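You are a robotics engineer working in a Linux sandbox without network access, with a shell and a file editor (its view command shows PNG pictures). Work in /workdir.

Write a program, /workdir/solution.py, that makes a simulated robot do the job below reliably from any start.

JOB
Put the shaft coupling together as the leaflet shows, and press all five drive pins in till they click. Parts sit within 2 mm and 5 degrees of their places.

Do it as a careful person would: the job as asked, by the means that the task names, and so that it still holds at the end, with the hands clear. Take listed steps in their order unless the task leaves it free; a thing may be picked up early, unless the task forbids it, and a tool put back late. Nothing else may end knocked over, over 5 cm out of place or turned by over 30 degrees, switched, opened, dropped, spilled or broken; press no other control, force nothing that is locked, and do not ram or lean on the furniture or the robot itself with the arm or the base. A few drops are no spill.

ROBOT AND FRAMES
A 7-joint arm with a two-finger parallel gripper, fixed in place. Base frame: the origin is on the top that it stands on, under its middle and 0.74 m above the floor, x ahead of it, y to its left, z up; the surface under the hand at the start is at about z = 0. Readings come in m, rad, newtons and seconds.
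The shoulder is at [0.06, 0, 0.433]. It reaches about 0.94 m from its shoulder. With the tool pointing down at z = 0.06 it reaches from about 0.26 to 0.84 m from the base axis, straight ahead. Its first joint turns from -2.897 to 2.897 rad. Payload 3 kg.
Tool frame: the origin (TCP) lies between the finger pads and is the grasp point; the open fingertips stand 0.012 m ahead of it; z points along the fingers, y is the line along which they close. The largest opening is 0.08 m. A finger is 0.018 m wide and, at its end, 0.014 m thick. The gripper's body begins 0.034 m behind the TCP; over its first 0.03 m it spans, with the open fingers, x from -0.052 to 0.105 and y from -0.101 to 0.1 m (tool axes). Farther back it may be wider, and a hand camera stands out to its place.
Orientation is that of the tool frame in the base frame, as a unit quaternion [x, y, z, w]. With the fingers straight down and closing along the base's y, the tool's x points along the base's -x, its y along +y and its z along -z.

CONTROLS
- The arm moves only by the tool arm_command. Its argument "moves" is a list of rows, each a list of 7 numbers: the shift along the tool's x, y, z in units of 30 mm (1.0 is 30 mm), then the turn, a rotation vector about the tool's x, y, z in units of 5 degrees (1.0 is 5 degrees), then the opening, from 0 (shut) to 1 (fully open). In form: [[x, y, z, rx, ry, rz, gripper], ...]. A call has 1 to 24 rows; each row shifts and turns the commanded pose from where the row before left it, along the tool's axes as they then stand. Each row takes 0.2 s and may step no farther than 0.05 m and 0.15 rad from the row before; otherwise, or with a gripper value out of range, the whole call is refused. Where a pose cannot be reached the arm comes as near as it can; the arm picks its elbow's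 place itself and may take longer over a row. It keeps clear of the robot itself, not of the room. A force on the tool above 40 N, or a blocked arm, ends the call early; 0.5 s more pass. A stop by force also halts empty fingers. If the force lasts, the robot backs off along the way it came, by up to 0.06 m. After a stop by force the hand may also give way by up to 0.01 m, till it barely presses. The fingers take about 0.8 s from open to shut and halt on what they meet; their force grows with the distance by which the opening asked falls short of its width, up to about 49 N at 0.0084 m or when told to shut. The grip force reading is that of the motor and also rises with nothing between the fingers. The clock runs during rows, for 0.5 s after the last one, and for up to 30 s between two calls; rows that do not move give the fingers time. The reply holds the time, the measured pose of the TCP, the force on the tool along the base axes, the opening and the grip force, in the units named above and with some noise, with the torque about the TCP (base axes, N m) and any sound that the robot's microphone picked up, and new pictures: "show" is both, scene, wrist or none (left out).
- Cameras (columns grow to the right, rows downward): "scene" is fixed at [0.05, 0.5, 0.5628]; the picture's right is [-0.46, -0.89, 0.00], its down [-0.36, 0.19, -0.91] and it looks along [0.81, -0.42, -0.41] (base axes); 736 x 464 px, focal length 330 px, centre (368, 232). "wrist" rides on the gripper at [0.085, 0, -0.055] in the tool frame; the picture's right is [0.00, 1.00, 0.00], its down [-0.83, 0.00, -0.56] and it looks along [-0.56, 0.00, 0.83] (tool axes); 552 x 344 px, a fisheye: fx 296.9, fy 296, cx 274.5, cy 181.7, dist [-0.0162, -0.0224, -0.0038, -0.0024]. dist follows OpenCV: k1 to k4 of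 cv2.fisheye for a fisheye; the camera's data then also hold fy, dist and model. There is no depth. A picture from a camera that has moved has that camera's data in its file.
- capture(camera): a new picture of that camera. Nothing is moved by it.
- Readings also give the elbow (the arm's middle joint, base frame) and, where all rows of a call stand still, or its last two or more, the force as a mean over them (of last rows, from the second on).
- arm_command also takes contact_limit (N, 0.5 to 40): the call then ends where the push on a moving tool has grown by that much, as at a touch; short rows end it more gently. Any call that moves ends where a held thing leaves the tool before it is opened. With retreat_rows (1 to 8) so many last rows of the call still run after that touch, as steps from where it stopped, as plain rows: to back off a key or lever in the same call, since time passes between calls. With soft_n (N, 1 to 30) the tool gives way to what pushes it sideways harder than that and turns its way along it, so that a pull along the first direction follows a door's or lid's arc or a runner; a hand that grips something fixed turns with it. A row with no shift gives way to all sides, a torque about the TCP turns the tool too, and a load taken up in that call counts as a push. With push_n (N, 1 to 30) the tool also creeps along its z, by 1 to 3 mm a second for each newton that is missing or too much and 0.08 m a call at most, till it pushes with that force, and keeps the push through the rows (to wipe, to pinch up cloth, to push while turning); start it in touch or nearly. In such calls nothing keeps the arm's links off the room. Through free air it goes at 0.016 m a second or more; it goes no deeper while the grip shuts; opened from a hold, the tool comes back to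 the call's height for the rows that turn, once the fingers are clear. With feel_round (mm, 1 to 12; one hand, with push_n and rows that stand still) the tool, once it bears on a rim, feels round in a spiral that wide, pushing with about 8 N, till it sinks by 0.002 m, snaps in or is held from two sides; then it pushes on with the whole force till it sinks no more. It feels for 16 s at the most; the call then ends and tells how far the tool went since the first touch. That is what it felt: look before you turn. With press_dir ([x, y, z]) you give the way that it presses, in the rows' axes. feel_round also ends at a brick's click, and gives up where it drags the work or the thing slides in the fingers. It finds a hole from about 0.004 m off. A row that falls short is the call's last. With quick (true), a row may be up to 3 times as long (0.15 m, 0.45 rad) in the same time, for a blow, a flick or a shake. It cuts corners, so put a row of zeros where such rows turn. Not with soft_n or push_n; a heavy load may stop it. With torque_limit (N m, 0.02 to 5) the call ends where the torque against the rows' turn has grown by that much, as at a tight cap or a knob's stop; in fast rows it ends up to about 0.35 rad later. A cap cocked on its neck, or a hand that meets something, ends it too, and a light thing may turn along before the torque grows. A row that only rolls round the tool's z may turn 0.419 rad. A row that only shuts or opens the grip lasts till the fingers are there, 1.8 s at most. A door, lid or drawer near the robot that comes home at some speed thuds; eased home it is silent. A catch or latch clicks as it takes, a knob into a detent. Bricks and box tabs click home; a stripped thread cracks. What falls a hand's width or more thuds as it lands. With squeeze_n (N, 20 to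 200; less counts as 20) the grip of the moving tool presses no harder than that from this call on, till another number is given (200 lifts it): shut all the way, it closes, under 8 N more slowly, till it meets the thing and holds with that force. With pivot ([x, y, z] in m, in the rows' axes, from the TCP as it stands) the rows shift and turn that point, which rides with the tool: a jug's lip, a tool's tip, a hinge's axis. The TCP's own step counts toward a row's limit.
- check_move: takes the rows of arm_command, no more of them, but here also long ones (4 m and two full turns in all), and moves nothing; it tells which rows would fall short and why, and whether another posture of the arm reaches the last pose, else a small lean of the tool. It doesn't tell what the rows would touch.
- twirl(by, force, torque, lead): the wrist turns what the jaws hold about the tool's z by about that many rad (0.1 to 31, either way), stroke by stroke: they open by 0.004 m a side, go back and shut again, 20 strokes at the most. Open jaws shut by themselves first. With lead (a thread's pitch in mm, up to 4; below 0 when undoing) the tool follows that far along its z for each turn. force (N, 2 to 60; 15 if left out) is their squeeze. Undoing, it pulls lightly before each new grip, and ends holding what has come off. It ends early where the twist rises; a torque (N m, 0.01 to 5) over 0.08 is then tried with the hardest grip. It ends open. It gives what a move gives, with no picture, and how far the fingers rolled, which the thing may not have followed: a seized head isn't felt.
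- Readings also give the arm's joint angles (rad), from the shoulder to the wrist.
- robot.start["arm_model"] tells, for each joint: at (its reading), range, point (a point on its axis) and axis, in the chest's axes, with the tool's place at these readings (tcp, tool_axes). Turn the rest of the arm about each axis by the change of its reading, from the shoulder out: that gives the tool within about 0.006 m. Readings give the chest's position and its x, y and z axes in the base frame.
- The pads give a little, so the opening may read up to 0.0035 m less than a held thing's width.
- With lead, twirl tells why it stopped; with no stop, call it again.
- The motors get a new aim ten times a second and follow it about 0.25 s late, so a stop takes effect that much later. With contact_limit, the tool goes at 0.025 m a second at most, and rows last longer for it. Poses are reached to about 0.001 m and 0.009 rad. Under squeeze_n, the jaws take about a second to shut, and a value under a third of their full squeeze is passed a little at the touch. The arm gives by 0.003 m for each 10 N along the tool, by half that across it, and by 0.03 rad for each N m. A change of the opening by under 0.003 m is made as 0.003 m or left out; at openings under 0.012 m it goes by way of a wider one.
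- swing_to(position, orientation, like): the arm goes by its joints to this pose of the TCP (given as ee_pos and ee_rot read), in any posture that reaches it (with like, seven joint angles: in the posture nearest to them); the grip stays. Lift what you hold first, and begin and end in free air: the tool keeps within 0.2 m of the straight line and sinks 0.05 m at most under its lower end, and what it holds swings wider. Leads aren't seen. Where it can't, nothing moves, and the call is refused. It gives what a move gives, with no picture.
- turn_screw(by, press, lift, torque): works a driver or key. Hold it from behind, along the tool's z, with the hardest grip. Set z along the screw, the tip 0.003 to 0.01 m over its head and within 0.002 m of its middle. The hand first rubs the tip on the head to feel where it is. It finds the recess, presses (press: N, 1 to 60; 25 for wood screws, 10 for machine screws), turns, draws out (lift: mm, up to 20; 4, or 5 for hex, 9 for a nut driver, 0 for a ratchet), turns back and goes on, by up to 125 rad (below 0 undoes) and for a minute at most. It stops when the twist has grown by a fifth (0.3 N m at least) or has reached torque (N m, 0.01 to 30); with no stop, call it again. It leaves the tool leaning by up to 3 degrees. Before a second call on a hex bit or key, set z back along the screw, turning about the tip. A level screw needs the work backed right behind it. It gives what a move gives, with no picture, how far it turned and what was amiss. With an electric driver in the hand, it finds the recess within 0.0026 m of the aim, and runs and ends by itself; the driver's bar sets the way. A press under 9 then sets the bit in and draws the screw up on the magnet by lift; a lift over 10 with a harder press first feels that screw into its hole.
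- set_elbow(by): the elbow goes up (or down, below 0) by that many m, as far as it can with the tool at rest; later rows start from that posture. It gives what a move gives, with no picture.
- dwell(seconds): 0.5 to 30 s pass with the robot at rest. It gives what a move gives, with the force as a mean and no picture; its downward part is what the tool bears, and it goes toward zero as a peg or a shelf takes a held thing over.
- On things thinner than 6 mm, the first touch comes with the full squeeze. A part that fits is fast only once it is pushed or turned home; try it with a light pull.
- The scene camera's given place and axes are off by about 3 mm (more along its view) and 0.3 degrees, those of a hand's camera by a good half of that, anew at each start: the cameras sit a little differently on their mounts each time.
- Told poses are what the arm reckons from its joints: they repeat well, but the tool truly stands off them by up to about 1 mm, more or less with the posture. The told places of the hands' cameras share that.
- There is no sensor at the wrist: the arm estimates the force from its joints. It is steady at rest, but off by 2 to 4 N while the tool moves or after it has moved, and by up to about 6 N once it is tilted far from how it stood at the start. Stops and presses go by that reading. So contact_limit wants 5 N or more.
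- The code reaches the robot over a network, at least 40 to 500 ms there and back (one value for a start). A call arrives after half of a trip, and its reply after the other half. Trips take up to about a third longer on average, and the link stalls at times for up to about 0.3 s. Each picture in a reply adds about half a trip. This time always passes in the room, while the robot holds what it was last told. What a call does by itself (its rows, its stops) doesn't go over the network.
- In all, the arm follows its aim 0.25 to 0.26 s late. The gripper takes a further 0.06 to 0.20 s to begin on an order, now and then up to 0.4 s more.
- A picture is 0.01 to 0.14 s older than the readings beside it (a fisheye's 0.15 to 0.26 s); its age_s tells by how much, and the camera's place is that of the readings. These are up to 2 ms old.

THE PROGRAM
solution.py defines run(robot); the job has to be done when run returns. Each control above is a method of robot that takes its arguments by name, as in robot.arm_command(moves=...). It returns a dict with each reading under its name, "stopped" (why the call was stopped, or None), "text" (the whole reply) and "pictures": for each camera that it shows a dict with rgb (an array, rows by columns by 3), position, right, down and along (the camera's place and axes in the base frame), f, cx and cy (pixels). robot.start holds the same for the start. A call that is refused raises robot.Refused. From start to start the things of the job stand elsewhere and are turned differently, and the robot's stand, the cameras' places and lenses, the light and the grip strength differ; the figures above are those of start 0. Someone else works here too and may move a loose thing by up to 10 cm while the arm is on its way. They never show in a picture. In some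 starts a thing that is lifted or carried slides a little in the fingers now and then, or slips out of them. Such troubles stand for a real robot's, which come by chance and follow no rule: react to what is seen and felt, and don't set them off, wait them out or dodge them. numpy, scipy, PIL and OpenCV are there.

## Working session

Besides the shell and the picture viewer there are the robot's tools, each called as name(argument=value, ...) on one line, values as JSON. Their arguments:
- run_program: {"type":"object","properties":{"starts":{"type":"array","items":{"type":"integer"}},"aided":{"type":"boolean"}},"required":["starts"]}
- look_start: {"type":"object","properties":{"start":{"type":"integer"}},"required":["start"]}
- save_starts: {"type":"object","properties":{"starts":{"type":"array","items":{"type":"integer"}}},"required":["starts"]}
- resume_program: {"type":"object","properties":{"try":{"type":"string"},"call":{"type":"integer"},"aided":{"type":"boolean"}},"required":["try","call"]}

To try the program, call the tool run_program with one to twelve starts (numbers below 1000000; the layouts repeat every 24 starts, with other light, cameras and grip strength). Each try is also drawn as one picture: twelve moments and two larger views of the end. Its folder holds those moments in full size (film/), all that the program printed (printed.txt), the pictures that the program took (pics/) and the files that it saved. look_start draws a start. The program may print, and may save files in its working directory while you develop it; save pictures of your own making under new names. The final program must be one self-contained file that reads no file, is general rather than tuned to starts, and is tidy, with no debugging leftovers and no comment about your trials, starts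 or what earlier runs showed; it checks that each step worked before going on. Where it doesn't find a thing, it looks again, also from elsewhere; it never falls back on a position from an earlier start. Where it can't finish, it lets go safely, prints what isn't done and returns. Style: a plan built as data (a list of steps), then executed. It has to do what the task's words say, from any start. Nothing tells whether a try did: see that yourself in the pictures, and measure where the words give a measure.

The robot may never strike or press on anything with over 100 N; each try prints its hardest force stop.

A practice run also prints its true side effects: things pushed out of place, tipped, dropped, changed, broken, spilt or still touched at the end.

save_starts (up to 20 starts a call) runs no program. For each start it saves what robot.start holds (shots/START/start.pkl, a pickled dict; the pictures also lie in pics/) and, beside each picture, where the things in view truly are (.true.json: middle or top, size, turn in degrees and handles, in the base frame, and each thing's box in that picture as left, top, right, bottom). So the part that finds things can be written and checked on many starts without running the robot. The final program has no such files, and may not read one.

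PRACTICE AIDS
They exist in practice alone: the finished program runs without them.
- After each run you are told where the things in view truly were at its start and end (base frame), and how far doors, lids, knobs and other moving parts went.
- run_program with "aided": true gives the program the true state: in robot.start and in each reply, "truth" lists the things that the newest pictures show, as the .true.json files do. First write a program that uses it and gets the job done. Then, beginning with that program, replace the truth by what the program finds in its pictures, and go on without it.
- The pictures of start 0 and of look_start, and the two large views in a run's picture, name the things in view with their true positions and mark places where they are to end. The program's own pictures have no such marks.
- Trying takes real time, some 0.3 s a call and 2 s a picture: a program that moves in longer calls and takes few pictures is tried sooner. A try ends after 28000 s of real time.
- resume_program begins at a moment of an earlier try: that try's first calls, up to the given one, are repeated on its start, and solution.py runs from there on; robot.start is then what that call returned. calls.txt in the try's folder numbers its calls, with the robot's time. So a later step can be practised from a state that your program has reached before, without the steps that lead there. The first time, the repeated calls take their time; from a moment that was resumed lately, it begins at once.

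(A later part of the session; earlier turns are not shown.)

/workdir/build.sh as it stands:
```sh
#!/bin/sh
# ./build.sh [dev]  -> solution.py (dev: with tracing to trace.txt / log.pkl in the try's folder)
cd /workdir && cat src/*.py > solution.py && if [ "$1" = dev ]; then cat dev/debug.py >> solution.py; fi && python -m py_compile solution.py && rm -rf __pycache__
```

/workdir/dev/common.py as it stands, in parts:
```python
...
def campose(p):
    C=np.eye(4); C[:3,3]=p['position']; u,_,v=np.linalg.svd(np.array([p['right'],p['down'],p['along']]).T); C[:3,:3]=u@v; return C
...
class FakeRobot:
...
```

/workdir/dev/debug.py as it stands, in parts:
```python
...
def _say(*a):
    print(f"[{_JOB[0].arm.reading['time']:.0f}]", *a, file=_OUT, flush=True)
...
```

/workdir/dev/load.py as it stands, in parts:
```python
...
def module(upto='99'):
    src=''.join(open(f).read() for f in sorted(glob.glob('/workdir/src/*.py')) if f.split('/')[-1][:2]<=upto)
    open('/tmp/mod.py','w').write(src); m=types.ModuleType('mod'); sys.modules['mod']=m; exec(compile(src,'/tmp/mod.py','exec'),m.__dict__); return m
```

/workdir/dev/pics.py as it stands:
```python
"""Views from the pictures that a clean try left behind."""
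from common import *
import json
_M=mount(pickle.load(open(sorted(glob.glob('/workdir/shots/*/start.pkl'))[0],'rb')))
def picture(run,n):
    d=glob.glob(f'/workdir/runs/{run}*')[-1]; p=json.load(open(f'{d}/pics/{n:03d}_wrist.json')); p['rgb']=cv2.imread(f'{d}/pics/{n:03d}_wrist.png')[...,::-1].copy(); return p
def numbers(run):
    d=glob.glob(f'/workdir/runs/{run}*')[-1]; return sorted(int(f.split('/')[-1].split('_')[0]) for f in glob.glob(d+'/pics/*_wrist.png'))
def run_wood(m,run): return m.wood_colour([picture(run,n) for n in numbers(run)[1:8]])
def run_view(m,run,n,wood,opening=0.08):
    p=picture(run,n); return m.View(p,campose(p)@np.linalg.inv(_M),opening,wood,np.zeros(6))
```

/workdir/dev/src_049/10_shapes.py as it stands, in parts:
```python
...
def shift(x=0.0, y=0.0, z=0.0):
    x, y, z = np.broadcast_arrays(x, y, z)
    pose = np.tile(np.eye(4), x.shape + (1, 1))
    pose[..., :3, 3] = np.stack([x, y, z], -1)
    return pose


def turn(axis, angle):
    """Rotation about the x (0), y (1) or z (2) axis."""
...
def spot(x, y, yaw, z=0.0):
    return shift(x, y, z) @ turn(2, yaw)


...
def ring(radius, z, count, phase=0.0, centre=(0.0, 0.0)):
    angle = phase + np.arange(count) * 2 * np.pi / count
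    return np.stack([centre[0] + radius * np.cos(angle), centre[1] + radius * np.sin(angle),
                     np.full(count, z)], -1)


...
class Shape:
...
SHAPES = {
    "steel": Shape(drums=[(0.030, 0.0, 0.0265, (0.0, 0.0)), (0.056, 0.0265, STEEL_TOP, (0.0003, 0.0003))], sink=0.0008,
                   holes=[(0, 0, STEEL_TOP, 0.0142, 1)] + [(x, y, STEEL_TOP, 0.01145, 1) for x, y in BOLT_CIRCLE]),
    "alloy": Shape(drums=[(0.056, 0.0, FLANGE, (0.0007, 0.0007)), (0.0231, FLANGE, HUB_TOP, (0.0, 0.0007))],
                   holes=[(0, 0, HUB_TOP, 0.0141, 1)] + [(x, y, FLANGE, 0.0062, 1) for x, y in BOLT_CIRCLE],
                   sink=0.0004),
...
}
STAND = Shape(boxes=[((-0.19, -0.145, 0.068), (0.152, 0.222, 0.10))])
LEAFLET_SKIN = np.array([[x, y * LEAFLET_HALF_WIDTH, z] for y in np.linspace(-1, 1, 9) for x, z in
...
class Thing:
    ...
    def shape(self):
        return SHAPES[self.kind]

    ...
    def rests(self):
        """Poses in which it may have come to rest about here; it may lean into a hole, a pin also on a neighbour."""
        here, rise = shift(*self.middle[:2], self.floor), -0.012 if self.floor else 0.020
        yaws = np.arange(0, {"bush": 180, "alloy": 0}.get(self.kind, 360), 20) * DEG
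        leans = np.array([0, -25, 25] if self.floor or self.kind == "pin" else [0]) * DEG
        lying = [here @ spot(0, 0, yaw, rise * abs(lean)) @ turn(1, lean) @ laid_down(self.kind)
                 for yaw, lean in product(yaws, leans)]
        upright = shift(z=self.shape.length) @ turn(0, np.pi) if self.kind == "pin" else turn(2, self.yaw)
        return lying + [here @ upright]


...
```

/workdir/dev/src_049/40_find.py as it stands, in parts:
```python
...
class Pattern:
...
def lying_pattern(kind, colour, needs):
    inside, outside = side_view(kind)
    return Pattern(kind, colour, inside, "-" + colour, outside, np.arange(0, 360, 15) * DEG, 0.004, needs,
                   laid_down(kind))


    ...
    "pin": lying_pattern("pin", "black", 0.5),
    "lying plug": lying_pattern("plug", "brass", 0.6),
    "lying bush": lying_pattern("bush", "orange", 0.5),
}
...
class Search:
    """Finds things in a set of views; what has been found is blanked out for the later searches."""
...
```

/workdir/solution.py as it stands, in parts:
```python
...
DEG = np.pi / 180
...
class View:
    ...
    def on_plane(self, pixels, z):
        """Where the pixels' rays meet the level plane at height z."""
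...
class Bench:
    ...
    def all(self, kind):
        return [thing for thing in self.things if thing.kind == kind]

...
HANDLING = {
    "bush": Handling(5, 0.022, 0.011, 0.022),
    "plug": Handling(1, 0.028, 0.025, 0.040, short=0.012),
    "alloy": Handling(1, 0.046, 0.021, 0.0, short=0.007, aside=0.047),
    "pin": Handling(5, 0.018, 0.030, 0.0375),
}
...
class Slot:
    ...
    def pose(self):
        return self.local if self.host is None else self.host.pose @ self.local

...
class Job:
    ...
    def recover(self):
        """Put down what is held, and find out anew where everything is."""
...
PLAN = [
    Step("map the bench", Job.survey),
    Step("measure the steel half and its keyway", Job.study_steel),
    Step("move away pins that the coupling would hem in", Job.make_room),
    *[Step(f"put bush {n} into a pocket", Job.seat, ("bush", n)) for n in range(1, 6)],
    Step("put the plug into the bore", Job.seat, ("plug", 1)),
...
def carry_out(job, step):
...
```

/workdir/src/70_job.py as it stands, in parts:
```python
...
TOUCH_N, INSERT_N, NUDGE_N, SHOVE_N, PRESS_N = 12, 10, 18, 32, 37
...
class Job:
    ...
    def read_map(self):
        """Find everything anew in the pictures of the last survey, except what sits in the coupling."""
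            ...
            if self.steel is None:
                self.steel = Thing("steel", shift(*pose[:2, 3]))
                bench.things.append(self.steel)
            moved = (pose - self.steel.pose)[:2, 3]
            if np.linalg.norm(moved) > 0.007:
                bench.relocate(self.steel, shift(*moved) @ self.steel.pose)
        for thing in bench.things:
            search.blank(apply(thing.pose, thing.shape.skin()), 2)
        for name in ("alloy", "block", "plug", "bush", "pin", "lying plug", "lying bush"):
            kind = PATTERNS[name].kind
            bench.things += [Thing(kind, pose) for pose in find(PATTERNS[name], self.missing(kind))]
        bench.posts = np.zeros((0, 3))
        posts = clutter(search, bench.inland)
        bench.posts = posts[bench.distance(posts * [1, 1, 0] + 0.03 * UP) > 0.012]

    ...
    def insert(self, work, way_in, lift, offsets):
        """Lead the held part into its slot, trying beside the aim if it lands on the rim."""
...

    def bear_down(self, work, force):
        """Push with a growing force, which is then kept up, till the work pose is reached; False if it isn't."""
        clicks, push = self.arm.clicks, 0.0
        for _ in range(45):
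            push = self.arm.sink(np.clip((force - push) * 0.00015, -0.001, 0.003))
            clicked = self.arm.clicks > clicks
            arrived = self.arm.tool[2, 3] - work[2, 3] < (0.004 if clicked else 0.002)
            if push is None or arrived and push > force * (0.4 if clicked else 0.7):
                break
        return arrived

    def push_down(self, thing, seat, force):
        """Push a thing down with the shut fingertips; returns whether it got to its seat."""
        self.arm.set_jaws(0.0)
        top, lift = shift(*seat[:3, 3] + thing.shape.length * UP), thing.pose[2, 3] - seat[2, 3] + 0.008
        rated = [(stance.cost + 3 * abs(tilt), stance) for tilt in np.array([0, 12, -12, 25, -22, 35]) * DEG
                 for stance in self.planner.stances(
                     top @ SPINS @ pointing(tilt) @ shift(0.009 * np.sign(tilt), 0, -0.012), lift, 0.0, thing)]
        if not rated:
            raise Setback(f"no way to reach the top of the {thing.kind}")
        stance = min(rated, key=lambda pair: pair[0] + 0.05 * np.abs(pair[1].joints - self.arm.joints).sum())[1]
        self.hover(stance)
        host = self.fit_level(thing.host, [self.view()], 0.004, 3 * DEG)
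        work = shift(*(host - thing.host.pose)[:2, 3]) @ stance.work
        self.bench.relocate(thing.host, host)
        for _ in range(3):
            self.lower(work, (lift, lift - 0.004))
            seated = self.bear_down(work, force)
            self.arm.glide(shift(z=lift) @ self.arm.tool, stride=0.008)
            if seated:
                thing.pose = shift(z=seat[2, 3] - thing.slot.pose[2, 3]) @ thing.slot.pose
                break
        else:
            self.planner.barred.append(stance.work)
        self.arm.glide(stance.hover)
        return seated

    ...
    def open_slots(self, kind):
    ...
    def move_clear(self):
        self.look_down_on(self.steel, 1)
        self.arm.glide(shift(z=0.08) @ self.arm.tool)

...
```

```bash
cd /workdir; export OMP_NUM_THREADS=1; python - <<'EOF'
p='src/40_find.py'; s=open(p).read()
a='''    "lying plug": lying_pattern("plug", "brass", 0.6),
'''
b='''    "upended pin": Pattern("pin", "black", np.vstack([ring(0.003, z, 4) for z in np.linspace(0.004, 0.036, 5)]),
                           "-black", ring(0.016, 0.020, 12), np.zeros(1), 0.003, 0.5, UPENDED_PIN),
'''
assert s.count(a)==1; open(p,'w').write(s.replace(a,b+a))
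p='src/10_shapes.py'; s=open(p).read()
a='''STAND = Shape('''
s=s.replace(a,'''UPENDED_PIN = shift(z=SHAPES["pin"].length) @ turn(0, np.pi)
'''+a)
a='''upright = shift(z=self.shape.length) @ turn(0, np.pi) if self.kind == "pin" else turn(2, self.yaw)
        return lying + [here @ upright]'''
assert s.count(a)==1
s=s.replace(a,'''return lying + [here @ (UPENDED_PIN if self.kind == "pin" else turn(2, self.yaw))]''')
open(p,'w').write(s)
p='src/70_job.py'; s=open(p).read()
a='''"pin", "lying plug", "lying bush"):'''
assert s.count(a)==1; s=s.replace(a,'''"pin", "upended pin", "lying plug", "lying bush"):''')
open(p,'w').write(s)
EOF
cat > /tmp/u5.py <<'EOF'
import sys; sys.path.insert(0,'/workdir/dev')
from pics import *
import pics
m=module('70'); D=m.DEG
def surveys(run):
    out=[]; cur=[]
    for n in numbers(run)[1:]:
        p=picture(run,n); T=campose(p)@np.linalg.inv(pics._M)
        if abs(T[2,3]-.33)<.004: cur.append((n,p,T))
        elif cur: out.append(cur); cur=[]
    return [c for c in out+[cur] if len(c)>4]
if __name__=='__main__':
    run='049_start138'; wood=run_wood(m,run)
    for g in surveys(run):
        if g[0][0]<600: continue
        r=FakeRobot(); r.start=pickle.load(open(sorted(glob.glob('/workdir/shots/*/start.pkl'))[0],'rb')); j=m.Job(r); j.wood=wood
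        j.steel=m.Thing('steel',m.spot(.226,.292,138*D)); b=j.bench; b.things=[j.steel]
        for kind in ('bush','plug','alloy','pin'):
            for sl in j.open_slots(kind)[:4 if kind=='pin' else 5]: b.things.append(m.Thing(kind,m.shift(z=-.0215*(kind=='pin'))@sl.pose,sl,True))
        j.shots=[(p,T,.08) for n,p,T in g]; sc=[]
        c0=m.Search.climb
        def c(self,pat,place):
            s,p=c0(self,pat,place)
            if pat.kind=='pin': sc.append(('up' if len(pat.yaws)==1 else 'ly',round(float(s),2),np.round(p[:2],3).tolist()))
            return s,p
        m.Search.climb=c; j.read_map(); m.Search.climb=c0
        print(g[0][0],len(g),[(t.kind,t.lying,np.round(t.middle,3).tolist()) for t in b.things if not t.slot and t.kind=='pin'],[max([x for x in sc if x[0]==k],default=None) for k in('ly','up')],flush=True)
EOF
python /tmp/u5.py
```

```text
616 12 [('pin', np.False_, [0.197, 0.372, 0.022])] [('ly', 0.46, [0.199, 0.371]), ('up', 0.73, [0.198, 0.372])]
678 12 [('pin', np.False_, [0.199, 0.373, 0.022])] [('ly', 0.42, [0.198, 0.376]), ('up', 0.59, [0.199, 0.373])]
743 13 [('pin', np.False_, [0.198, 0.369, 0.022])] [('ly', 0.4, [0.199, 0.371]), ('up', 0.7, [0.198, 0.369])]
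796 12 [('pin', np.False_, [0.197, 0.37, 0.022])] [('ly', 0.45, [0.199, 0.371]), ('up', 0.71, [0.198, 0.372])]
857 12 [('pin', np.False_, [0.199, 0.373, 0.022])] [('ly', 0.46, [0.199, 0.372]), ('up', 0.61, [0.199, 0.373])]
922 13 [('pin', np.False_, [0.2, 0.367, 0.022])] [('ly', 0.41, [0.198, 0.369]), ('up', 0.72, [0.2, 0.367])]
974 12 [('pin', np.False_, [0.199, 0.369, 0.022])] [('ly', 0.47, [0.199, 0.371]), ('up', 0.7, [0.201, 0.369])]
1034 12 [('pin', np.False_, [0.199, 0.369, 0.022])] [('ly', 0.44, [0.198, 0.374]), ('up', 0.59, [0.199, 0.37])]
```

```bash
cd /workdir; export OMP_NUM_THREADS=1; cat > /tmp/u6.py <<'EOF'
import sys; sys.path.insert(0,'/tmp')
from u5 import *
m.HANDLING['pin'].count=6; res=[]
for d in sorted(glob.glob('/workdir/runs/04[79]_start*'))[int(sys.argv[1])::2]:
    run=d.split('/')[-1]; wood=run_wood(m,run); g=[]
    for n in numbers(run)[1:14]:
        p=picture(run,n); T=campose(p)@np.linalg.inv(pics._M)
        if abs(T[2,3]-.33)<.004: g.append((n,p,T))
    r=FakeRobot(); r.start=pickle.load(open(sorted(glob.glob('/workdir/shots/*/start.pkl'))[0],'rb')); j=m.Job(r); j.wood=wood
    j.shots=[(p,T,.08) for n,p,T in g]; j.read_map(); sc=[]; c0=m.Search.climb
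    def c(self,pat,place):
        s,p=c0(self,pat,place)
        if pat.kind=='pin' and len(pat.yaws)==1: sc.append((round(float(s),2),np.round(p[:2],3).tolist()))
        return s,p
    m.Search.climb=c; j.read_map(); m.Search.climb=c0
    print(run[-3:],len(j.bench.all('pin')),max(sc,default=None),end=' | ',flush=True)
EOF
(python /tmp/u6.py 0 > /tmp/a.txt 2>&1 & python /tmp/u6.py 1 > /tmp/b.txt 2>&1; wait); cat /tmp/a.txt; echo; cat /tmp/b.txt; echo; sed -n 608,616p runs/049_start138/calls.txt | tr '\n' ';'
cat > dev/cold138.py <<'EOF'

# ===== dev only: take up try 049_start138 after its last pin has dropped =====
def run(robot):
    st = _pk.load(open('/workdir/shots/138/start.pkl', 'rb'))
    robot.start = {**{k: v for k, v in st.items() if k != 'pictures'}, **robot.start}
    try:
        job = Job(robot); b = job.bench; job.steel = Thing('steel', spot(.226, .292, 138 * DEG)); b.things = [job.steel]
        for kind in ('bush', 'plug', 'alloy', 'pin'):
            for sl in job.open_slots(kind):
                if kind != 'pin' or np.linalg.norm(sl.pose[:2, 3] - [.261, .312]) > .02:
                    b.things.append(Thing(kind, shift(z=-.0215 * (kind == 'pin')) @ sl.pose, sl, True))
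        job.pressed = b.all('pin'); _say('pressed', len(job.pressed), [p.pose[:2, 3] for p in job.pressed])
        job.recover()
        for step in PLAN[18:]:
            if not carry_out(job, step): print('gave up'); return
    except Exception: _say(_tb.format_exc()); print(_tb.format_exc()[-600:])
    finally:
        _say('END cpu', round(_time.process_time())); _pk.dump(_LOG, open('log.pkl', 'wb'))
EOF
python - <<'EOF'
import sys; sys.path.insert(0,'/workdir/dev')
from pics import *
m=module('70'); run='049_start138'; v=run_view(m,run,646,run_wood(m,run))
print('\nopen hole',v.on_plane(np.array([[203/.75,(316-258)/.75]]),.062)*1000)
EOF
./build.sh dev; cat dev/cold138.py >> solution.py
```

```text
120 5 (0.37, [0.309, -0.503]) | 122 5 None | 124 5 None | 126 5 None | 128 5 (0.39, [0.724, -0.184]) | 130 5 (0.41, [0.659, -0.153]) | 132 5 (0.36, [0.728, -0.156]) | 134 5 (0.29, [0.304, 0.005]) | 136 5 None | 138 5 None | 140 5 (0.28, [0.66, -0.169]) | 142 5 None | 
121 5 (0.33, [0.412, -0.269]) | 123 5 (0.37, [0.725, -0.185]) | 125 5 (0.27, [0.658, -0.216]) | 127 5 None | 129 5 None | 131 5 None | 133 5 (0.3, [0.65, -0.181]) | 135 5 (0.28, [0.5, 0.14]) | 137 5 None | 139 5 (0.25, [0.217, -0.406]) | 141 5 (0.33, [0.548, -0.135]) | 143 5 (0.18, [0.657, -0.217]) | 
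608 965.2 s swing_to;609 967.3 s swing_to;610 968.0 s arm_command;611 970.4 s swing_to;612 972.5 s swing_to;613 974.6 s swing_to;614 976.2 s swing_to;615 977.1 s arm_command;616 978.8 s arm_command;
open hole [[243.32 331.59  62.  ]]
```

save_starts(starts=[138])

```text
shots/138: start.pkl, pics/000_scene.true.json, pics/000_wrist.true.json
```

```bash
cd /workdir; sed -i 's/\[.261, .312\]/[.243, .330]/' dev/cold138.py; ./build.sh dev; cat dev/cold138.py >> solution.py; grep -n "243, .330" solution.py | wc -l
```

```text
1
```

resume_program(try="049_start138", call=616, aided=true)

```text
start 138: the program ran to its end; ended at 1212 s after 131 calls; force stops 0; side effects: none; picture: runs/051_start138/film.png
truly, at the start (base frame, m): steel coupling half middle [0.226, 0.292, 0.023], turned 138.0 degrees; centring plug middle [0.346, 0.44, 0.02], turned -89.0 degrees; alloy coupling half middle [0.3, -0.064, 0.019], turned 21.0 degrees; buffer bush middle [0.287, 0.457, 0.01], turned 31.0 degrees; buffer bush middle [0.26, 0.589, 0.01], turned 23.0 degrees; buffer bush middle [0.41, 0.619, 0.01], turned 37.0 degrees; buffer bush middle [0.261, 0.661, 0.01], turned -81.0 degrees; buffer bush middle [0.377, 0.72, 0.01], turned 168.0 degrees; drive pin middle [0.459, 0.441, 0.008], turned -120.0 degrees; drive pin middle [0.372, 0.205, 0.008], turned -5.0 degrees; drive pin middle [0.303, 0.07, 0.008], turned 140.0 degrees; drive pin middle [0.473, 0.276, 0.008], turned 5.0 degrees; drive pin middle [0.457, -0.053, 0.008], turned -19.0 degrees
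truly, at the end (base frame, m): steel coupling half middle [0.225, 0.292, 0.023], turned 137.0 degrees; centring plug middle [0.226, 0.292, 0.048], turned -100.0 degrees; alloy coupling half middle [0.225, 0.292, 0.069], turned 137.0 degrees; drive pin middle [0.191, 0.273, 0.053], turned 42.0 degrees; drive pin middle [0.265, 0.288, 0.052], turned 177.0 degrees; drive pin middle [0.196, 0.319, 0.052], turned 118.0 degrees; drive pin middle [0.242, 0.329, 0.052], turned -133.0 degrees; drive pin middle [0.233, 0.253, 0.052], turned 62.0 degrees; pin block middle [0.446, 0.13, 0.013], turned -87.0 degrees; shaft coupling leaflet middle [0.613, 0.317, 0.133], turned -89.0 degrees
set pin 5 into its hole: the arm was stopped: stopped in row 3: the held thing left the tool; the commanded pose is now the measured one
```

```bash
cd /workdir; export OMP_NUM_THREADS=1; python - <<'EOF'
import pickle,glob,re
L=pickle.load(open('runs/051_start138/log.pkl','rb'))
P=[e for e in L if e[0]=='pic']
for e in (P[len(P)//3],P[-1]): print([(t['centre'],t.get('tilt')) for t in e[2]['truth'] if t['name'].startswith('drive')])
n=0;miss=[]
for f in sorted(glob.glob('runs/0[2-5]*/trace.txt')):
    step='';snap=False
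    for l in open(f):
        if 'STEP' in l: step=l; snap=False
        if 'snap' in l: snap=True
        if 'push True' in l and 'press' in step:
            n+=1
            if not snap: miss.append((f.split('/')[1],l.split()[0]))
print(n,'presses; without click:',miss)
EOF
grep -E "PLAN|DRAG|drawn|SETBACK|snap|push|ANY" runs/051_start138/trace.txt | sed -E 's/ +/ /g; s/ q \[.*//' | cut -c1-130
```

```text
[]
[([0.191, 0.273, 0.053], 0), ([0.265, 0.288, 0.052], 0), ([0.196, 0.319, 0.052], 0), ([0.242, 0.329, 0.052], 0), ([0.233, 0.253, 0.052], 0)]
142 presses; without click: []
[1029] DRAG pin at [202.9 371.85 21.53] cost -2.5 tilt 45 opening 0.025
[1060] drawn to [196.4 427.5 7.8]
[1060] PLAN w43 pin at [196.4 427.5 7.8] -> bench cost 0.8 (0.1,0.0) tilts 0,0
[1070] PLAN w12 pin at [186.69 429.63 8.03] -> bench cost 0.8 (0.4,0.0) tilts 0,0
[1137] PLAN w18 pin at [ 3.24 516.69 7.8 ] -> alloy4 cost 0.9 (0.2,0.0) tilts 45,-39
[1201] arm_command ['heard: snap'] F [0.7, -2.9, 14.0] at [242.7 329.7 85.3]
[1205] push True
```

```bash
cd /workdir; python - <<'EOF'
p='src/70_job.py'; s=open(p).read()
def rep(a,b):
    global s
    assert s.count(a)==1,a
    s=s.replace(a,b)
rep('''    def bear_down(self, work, force):
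        """Push with a growing force, which is then kept up, till the work pose is reached; False if it isn't."""
''','''    def bear_down(self, work, force, till_click):
        """Push with a growing force, which is then kept up, till the work pose is reached; False if it isn't."""
''')
rep('''            if push is None or arrived and push > force * (0.4 if clicked else 0.7):
''','''            if push is None or arrived and (clicked or not till_click) and push > force * (0.4 if clicked else 0.7):
''')
rep('''seated = self.bear_down(work, force)''','''seated = self.bear_down(work, force, till_click=thing.kind == "pin")''')
open(p,'w').write(s)
s=open('dev/cold138.py').read()
s=s.replace('''        for step in PLAN[18:]:
            if not carry_out(job, step): print('gave up'); return
''','''        pin = min(job.pressed, key=lambda p: np.linalg.norm(p.pose[:2, 3] - [.191, .273])); seat = pin.pose.copy(); pin.pose = shift(z=.004) @ seat
        job.push_down(pin, seat, PRESS_N); job.move_clear()
''')
open('/tmp/cold138b.py','w').write(s)
EOF
awk 'length>120{print FILENAME": "FNR": "length}' src/*.py; ./build.sh dev; cat /tmp/cold138b.py >> solution.py
```

```text
(no output)
```

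resume_program(try="049_start138", call=616, aided=true)

```text
start 138: the program ran to its end; ended at 1045 s after 39 calls; force stops 0; side effects: none; picture: runs/052_start138/film.png
truly, at the start (base frame, m): steel coupling half middle [0.226, 0.292, 0.023], turned 138.0 degrees; centring plug middle [0.346, 0.44, 0.02], turned -89.0 degrees; alloy coupling half middle [0.3, -0.064, 0.019], turned 21.0 degrees; buffer bush middle [0.287, 0.457, 0.01], turned 31.0 degrees; buffer bush middle [0.26, 0.589, 0.01], turned 23.0 degrees; buffer bush middle [0.41, 0.619, 0.01], turned 37.0 degrees; buffer bush middle [0.261, 0.661, 0.01], turned -81.0 degrees; buffer bush middle [0.377, 0.72, 0.01], turned 168.0 degrees; drive pin middle [0.459, 0.441, 0.008], turned -120.0 degrees; drive pin middle [0.372, 0.205, 0.008], turned -5.0 degrees; drive pin middle [0.303, 0.07, 0.008], turned 140.0 degrees; drive pin middle [0.473, 0.276, 0.008], turned 5.0 degrees; drive pin middle [0.457, -0.053, 0.008], turned -19.0 degrees
truly, at the end (base frame, m):
```

```bash
cd /workdir; d=$(ls -d runs/*_start138 | tail -1); echo $d; grep -E "snap|push|STOP|SETBACK|Trace" $d/trace.txt | cut -c1-160; grep "arm_command 4 {}" $d/all.txt | sed -E 's/ T .*//; s/ +/ /g' | awk 'NR<12||NR%10==0'
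```

```text
runs/052_start138
[1035]     arm_command   ['heard: snap'] F [-2.3, -1.5, 10.4] at [190.1 270.7  88.7]
[1039]   push True
[980.1] arm_command 4 {} at [320.1 239.1 124.2] F [2.5, 1.2, -0.7]
[1032.6] arm_command 4 {} at [190.3 270. 91.6] F [-1.4, 1.0, -1.1]
[1033.9] arm_command 4 {} at [189.9 270.2 89.6] F [-1.9, 0.0, 3.2]
[1035.3] arm_command 4 {} at [190.1 270.7 88.7] F [-2.3, -1.5, 10.4]
[1036.6] arm_command 4 {} at [190.2 270.3 87.6] F [-3.1, -3.6, 17.1]
[1038.9] arm_command 4 {} at [196.5 282.6 141.6] F [0.7, 0.3, 0.6]
```

```bash
cd /workdir; cat build.sh; wc -l src/*.py; grep -n "def " src/70_job.py
```

```text
#!/bin/sh
# ./build.sh [dev]  -> solution.py (dev: with tracing to trace.txt / log.pkl in the try's folder)
cd /workdir && cat src/*.py > solution.py && if [ "$1" = dev ]; then cat dev/debug.py >> solution.py; fi && python -m py_compile solution.py && rm -rf __pycache__
   243 src/10_shapes.py
   102 src/20_view.py
   128 src/30_fit.py
   279 src/40_find.py
   159 src/50_arm.py
   519 src/60_plan.py
   696 src/70_job.py
  2126 total
29:    def __init__(self, robot):
39:    def top(self):
44:    def due(self):
50:    def swing_along(self, start, end, longest):
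61:    def travel(self, end):
71:    def hover(self, stance):
79:    def require_reached(self, stance, pose, tolerance):
85:    def lower(self, pose, heights):
90:    def withdraw(self, lift):
97:    def view(self):
103:    def survey(self):
128:    def missing(self, kind):
131:    def overview(self):
134:    def read_map(self):
140:        def on_bench(places):
143:        def find(pattern, most=1):
168:    def search_on_top_of(self, stand, kind):
174:        def over_stand(places):
183:    def look_down_on(self, thing, count):
198:        def rating(option):
207:    def look_under(self):
221:    def best_fit(self, thing, views, guesses, reach, twist):
223:        def refined(trial):
231:    def fit_level(self, thing, views, reach, twist, guess=None):
238:    def fit_half(self, half, views):
243:    def turn_to_keyway(self, half, views):
249:    def study_steel(self):
269:    def spot_anew(self, thing, view):
279:    def fit_loose(self, thing, view):
296:    def fit_seated(self, thing, view, needs=FOUND):
306:    def locate(self, thing, view):
309:    def measure_grip(self, view):
323:    def holding(self):
326:    def require_held(self):
330:    def pick(self, transfer):
356:    def draw_out(self, thing):
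379:    def under_flange(self, thing):
383:    def uncover(self, kind):
405:    def insert(self, work, way_in, lift, offsets):
420:    def check_grip(self):
427:    def approach(self, stance, slot, spin):
439:    def mate(self, stance, slot, spin):
452:    def place(self, stance, slot, spin):
465:    def bear_down(self, work, force, till_click):
476:    def push_down(self, thing, seat, force):
504:    def open_slots(self, kind):
516:    def hardest_first(self, slots):
522:    def make_room(self):
534:    def seat(self, kind, count):
564:    def check_seat(self, thing, view):
578:    def press(self, count):
592:    def move_clear(self):
598:    def let_go(self):
615:    def take_off(self, thing):
624:    def take_stock(self, kind, views):
638:    def recover(self):
675:def carry_out(job, step):
687:def run(robot):
```

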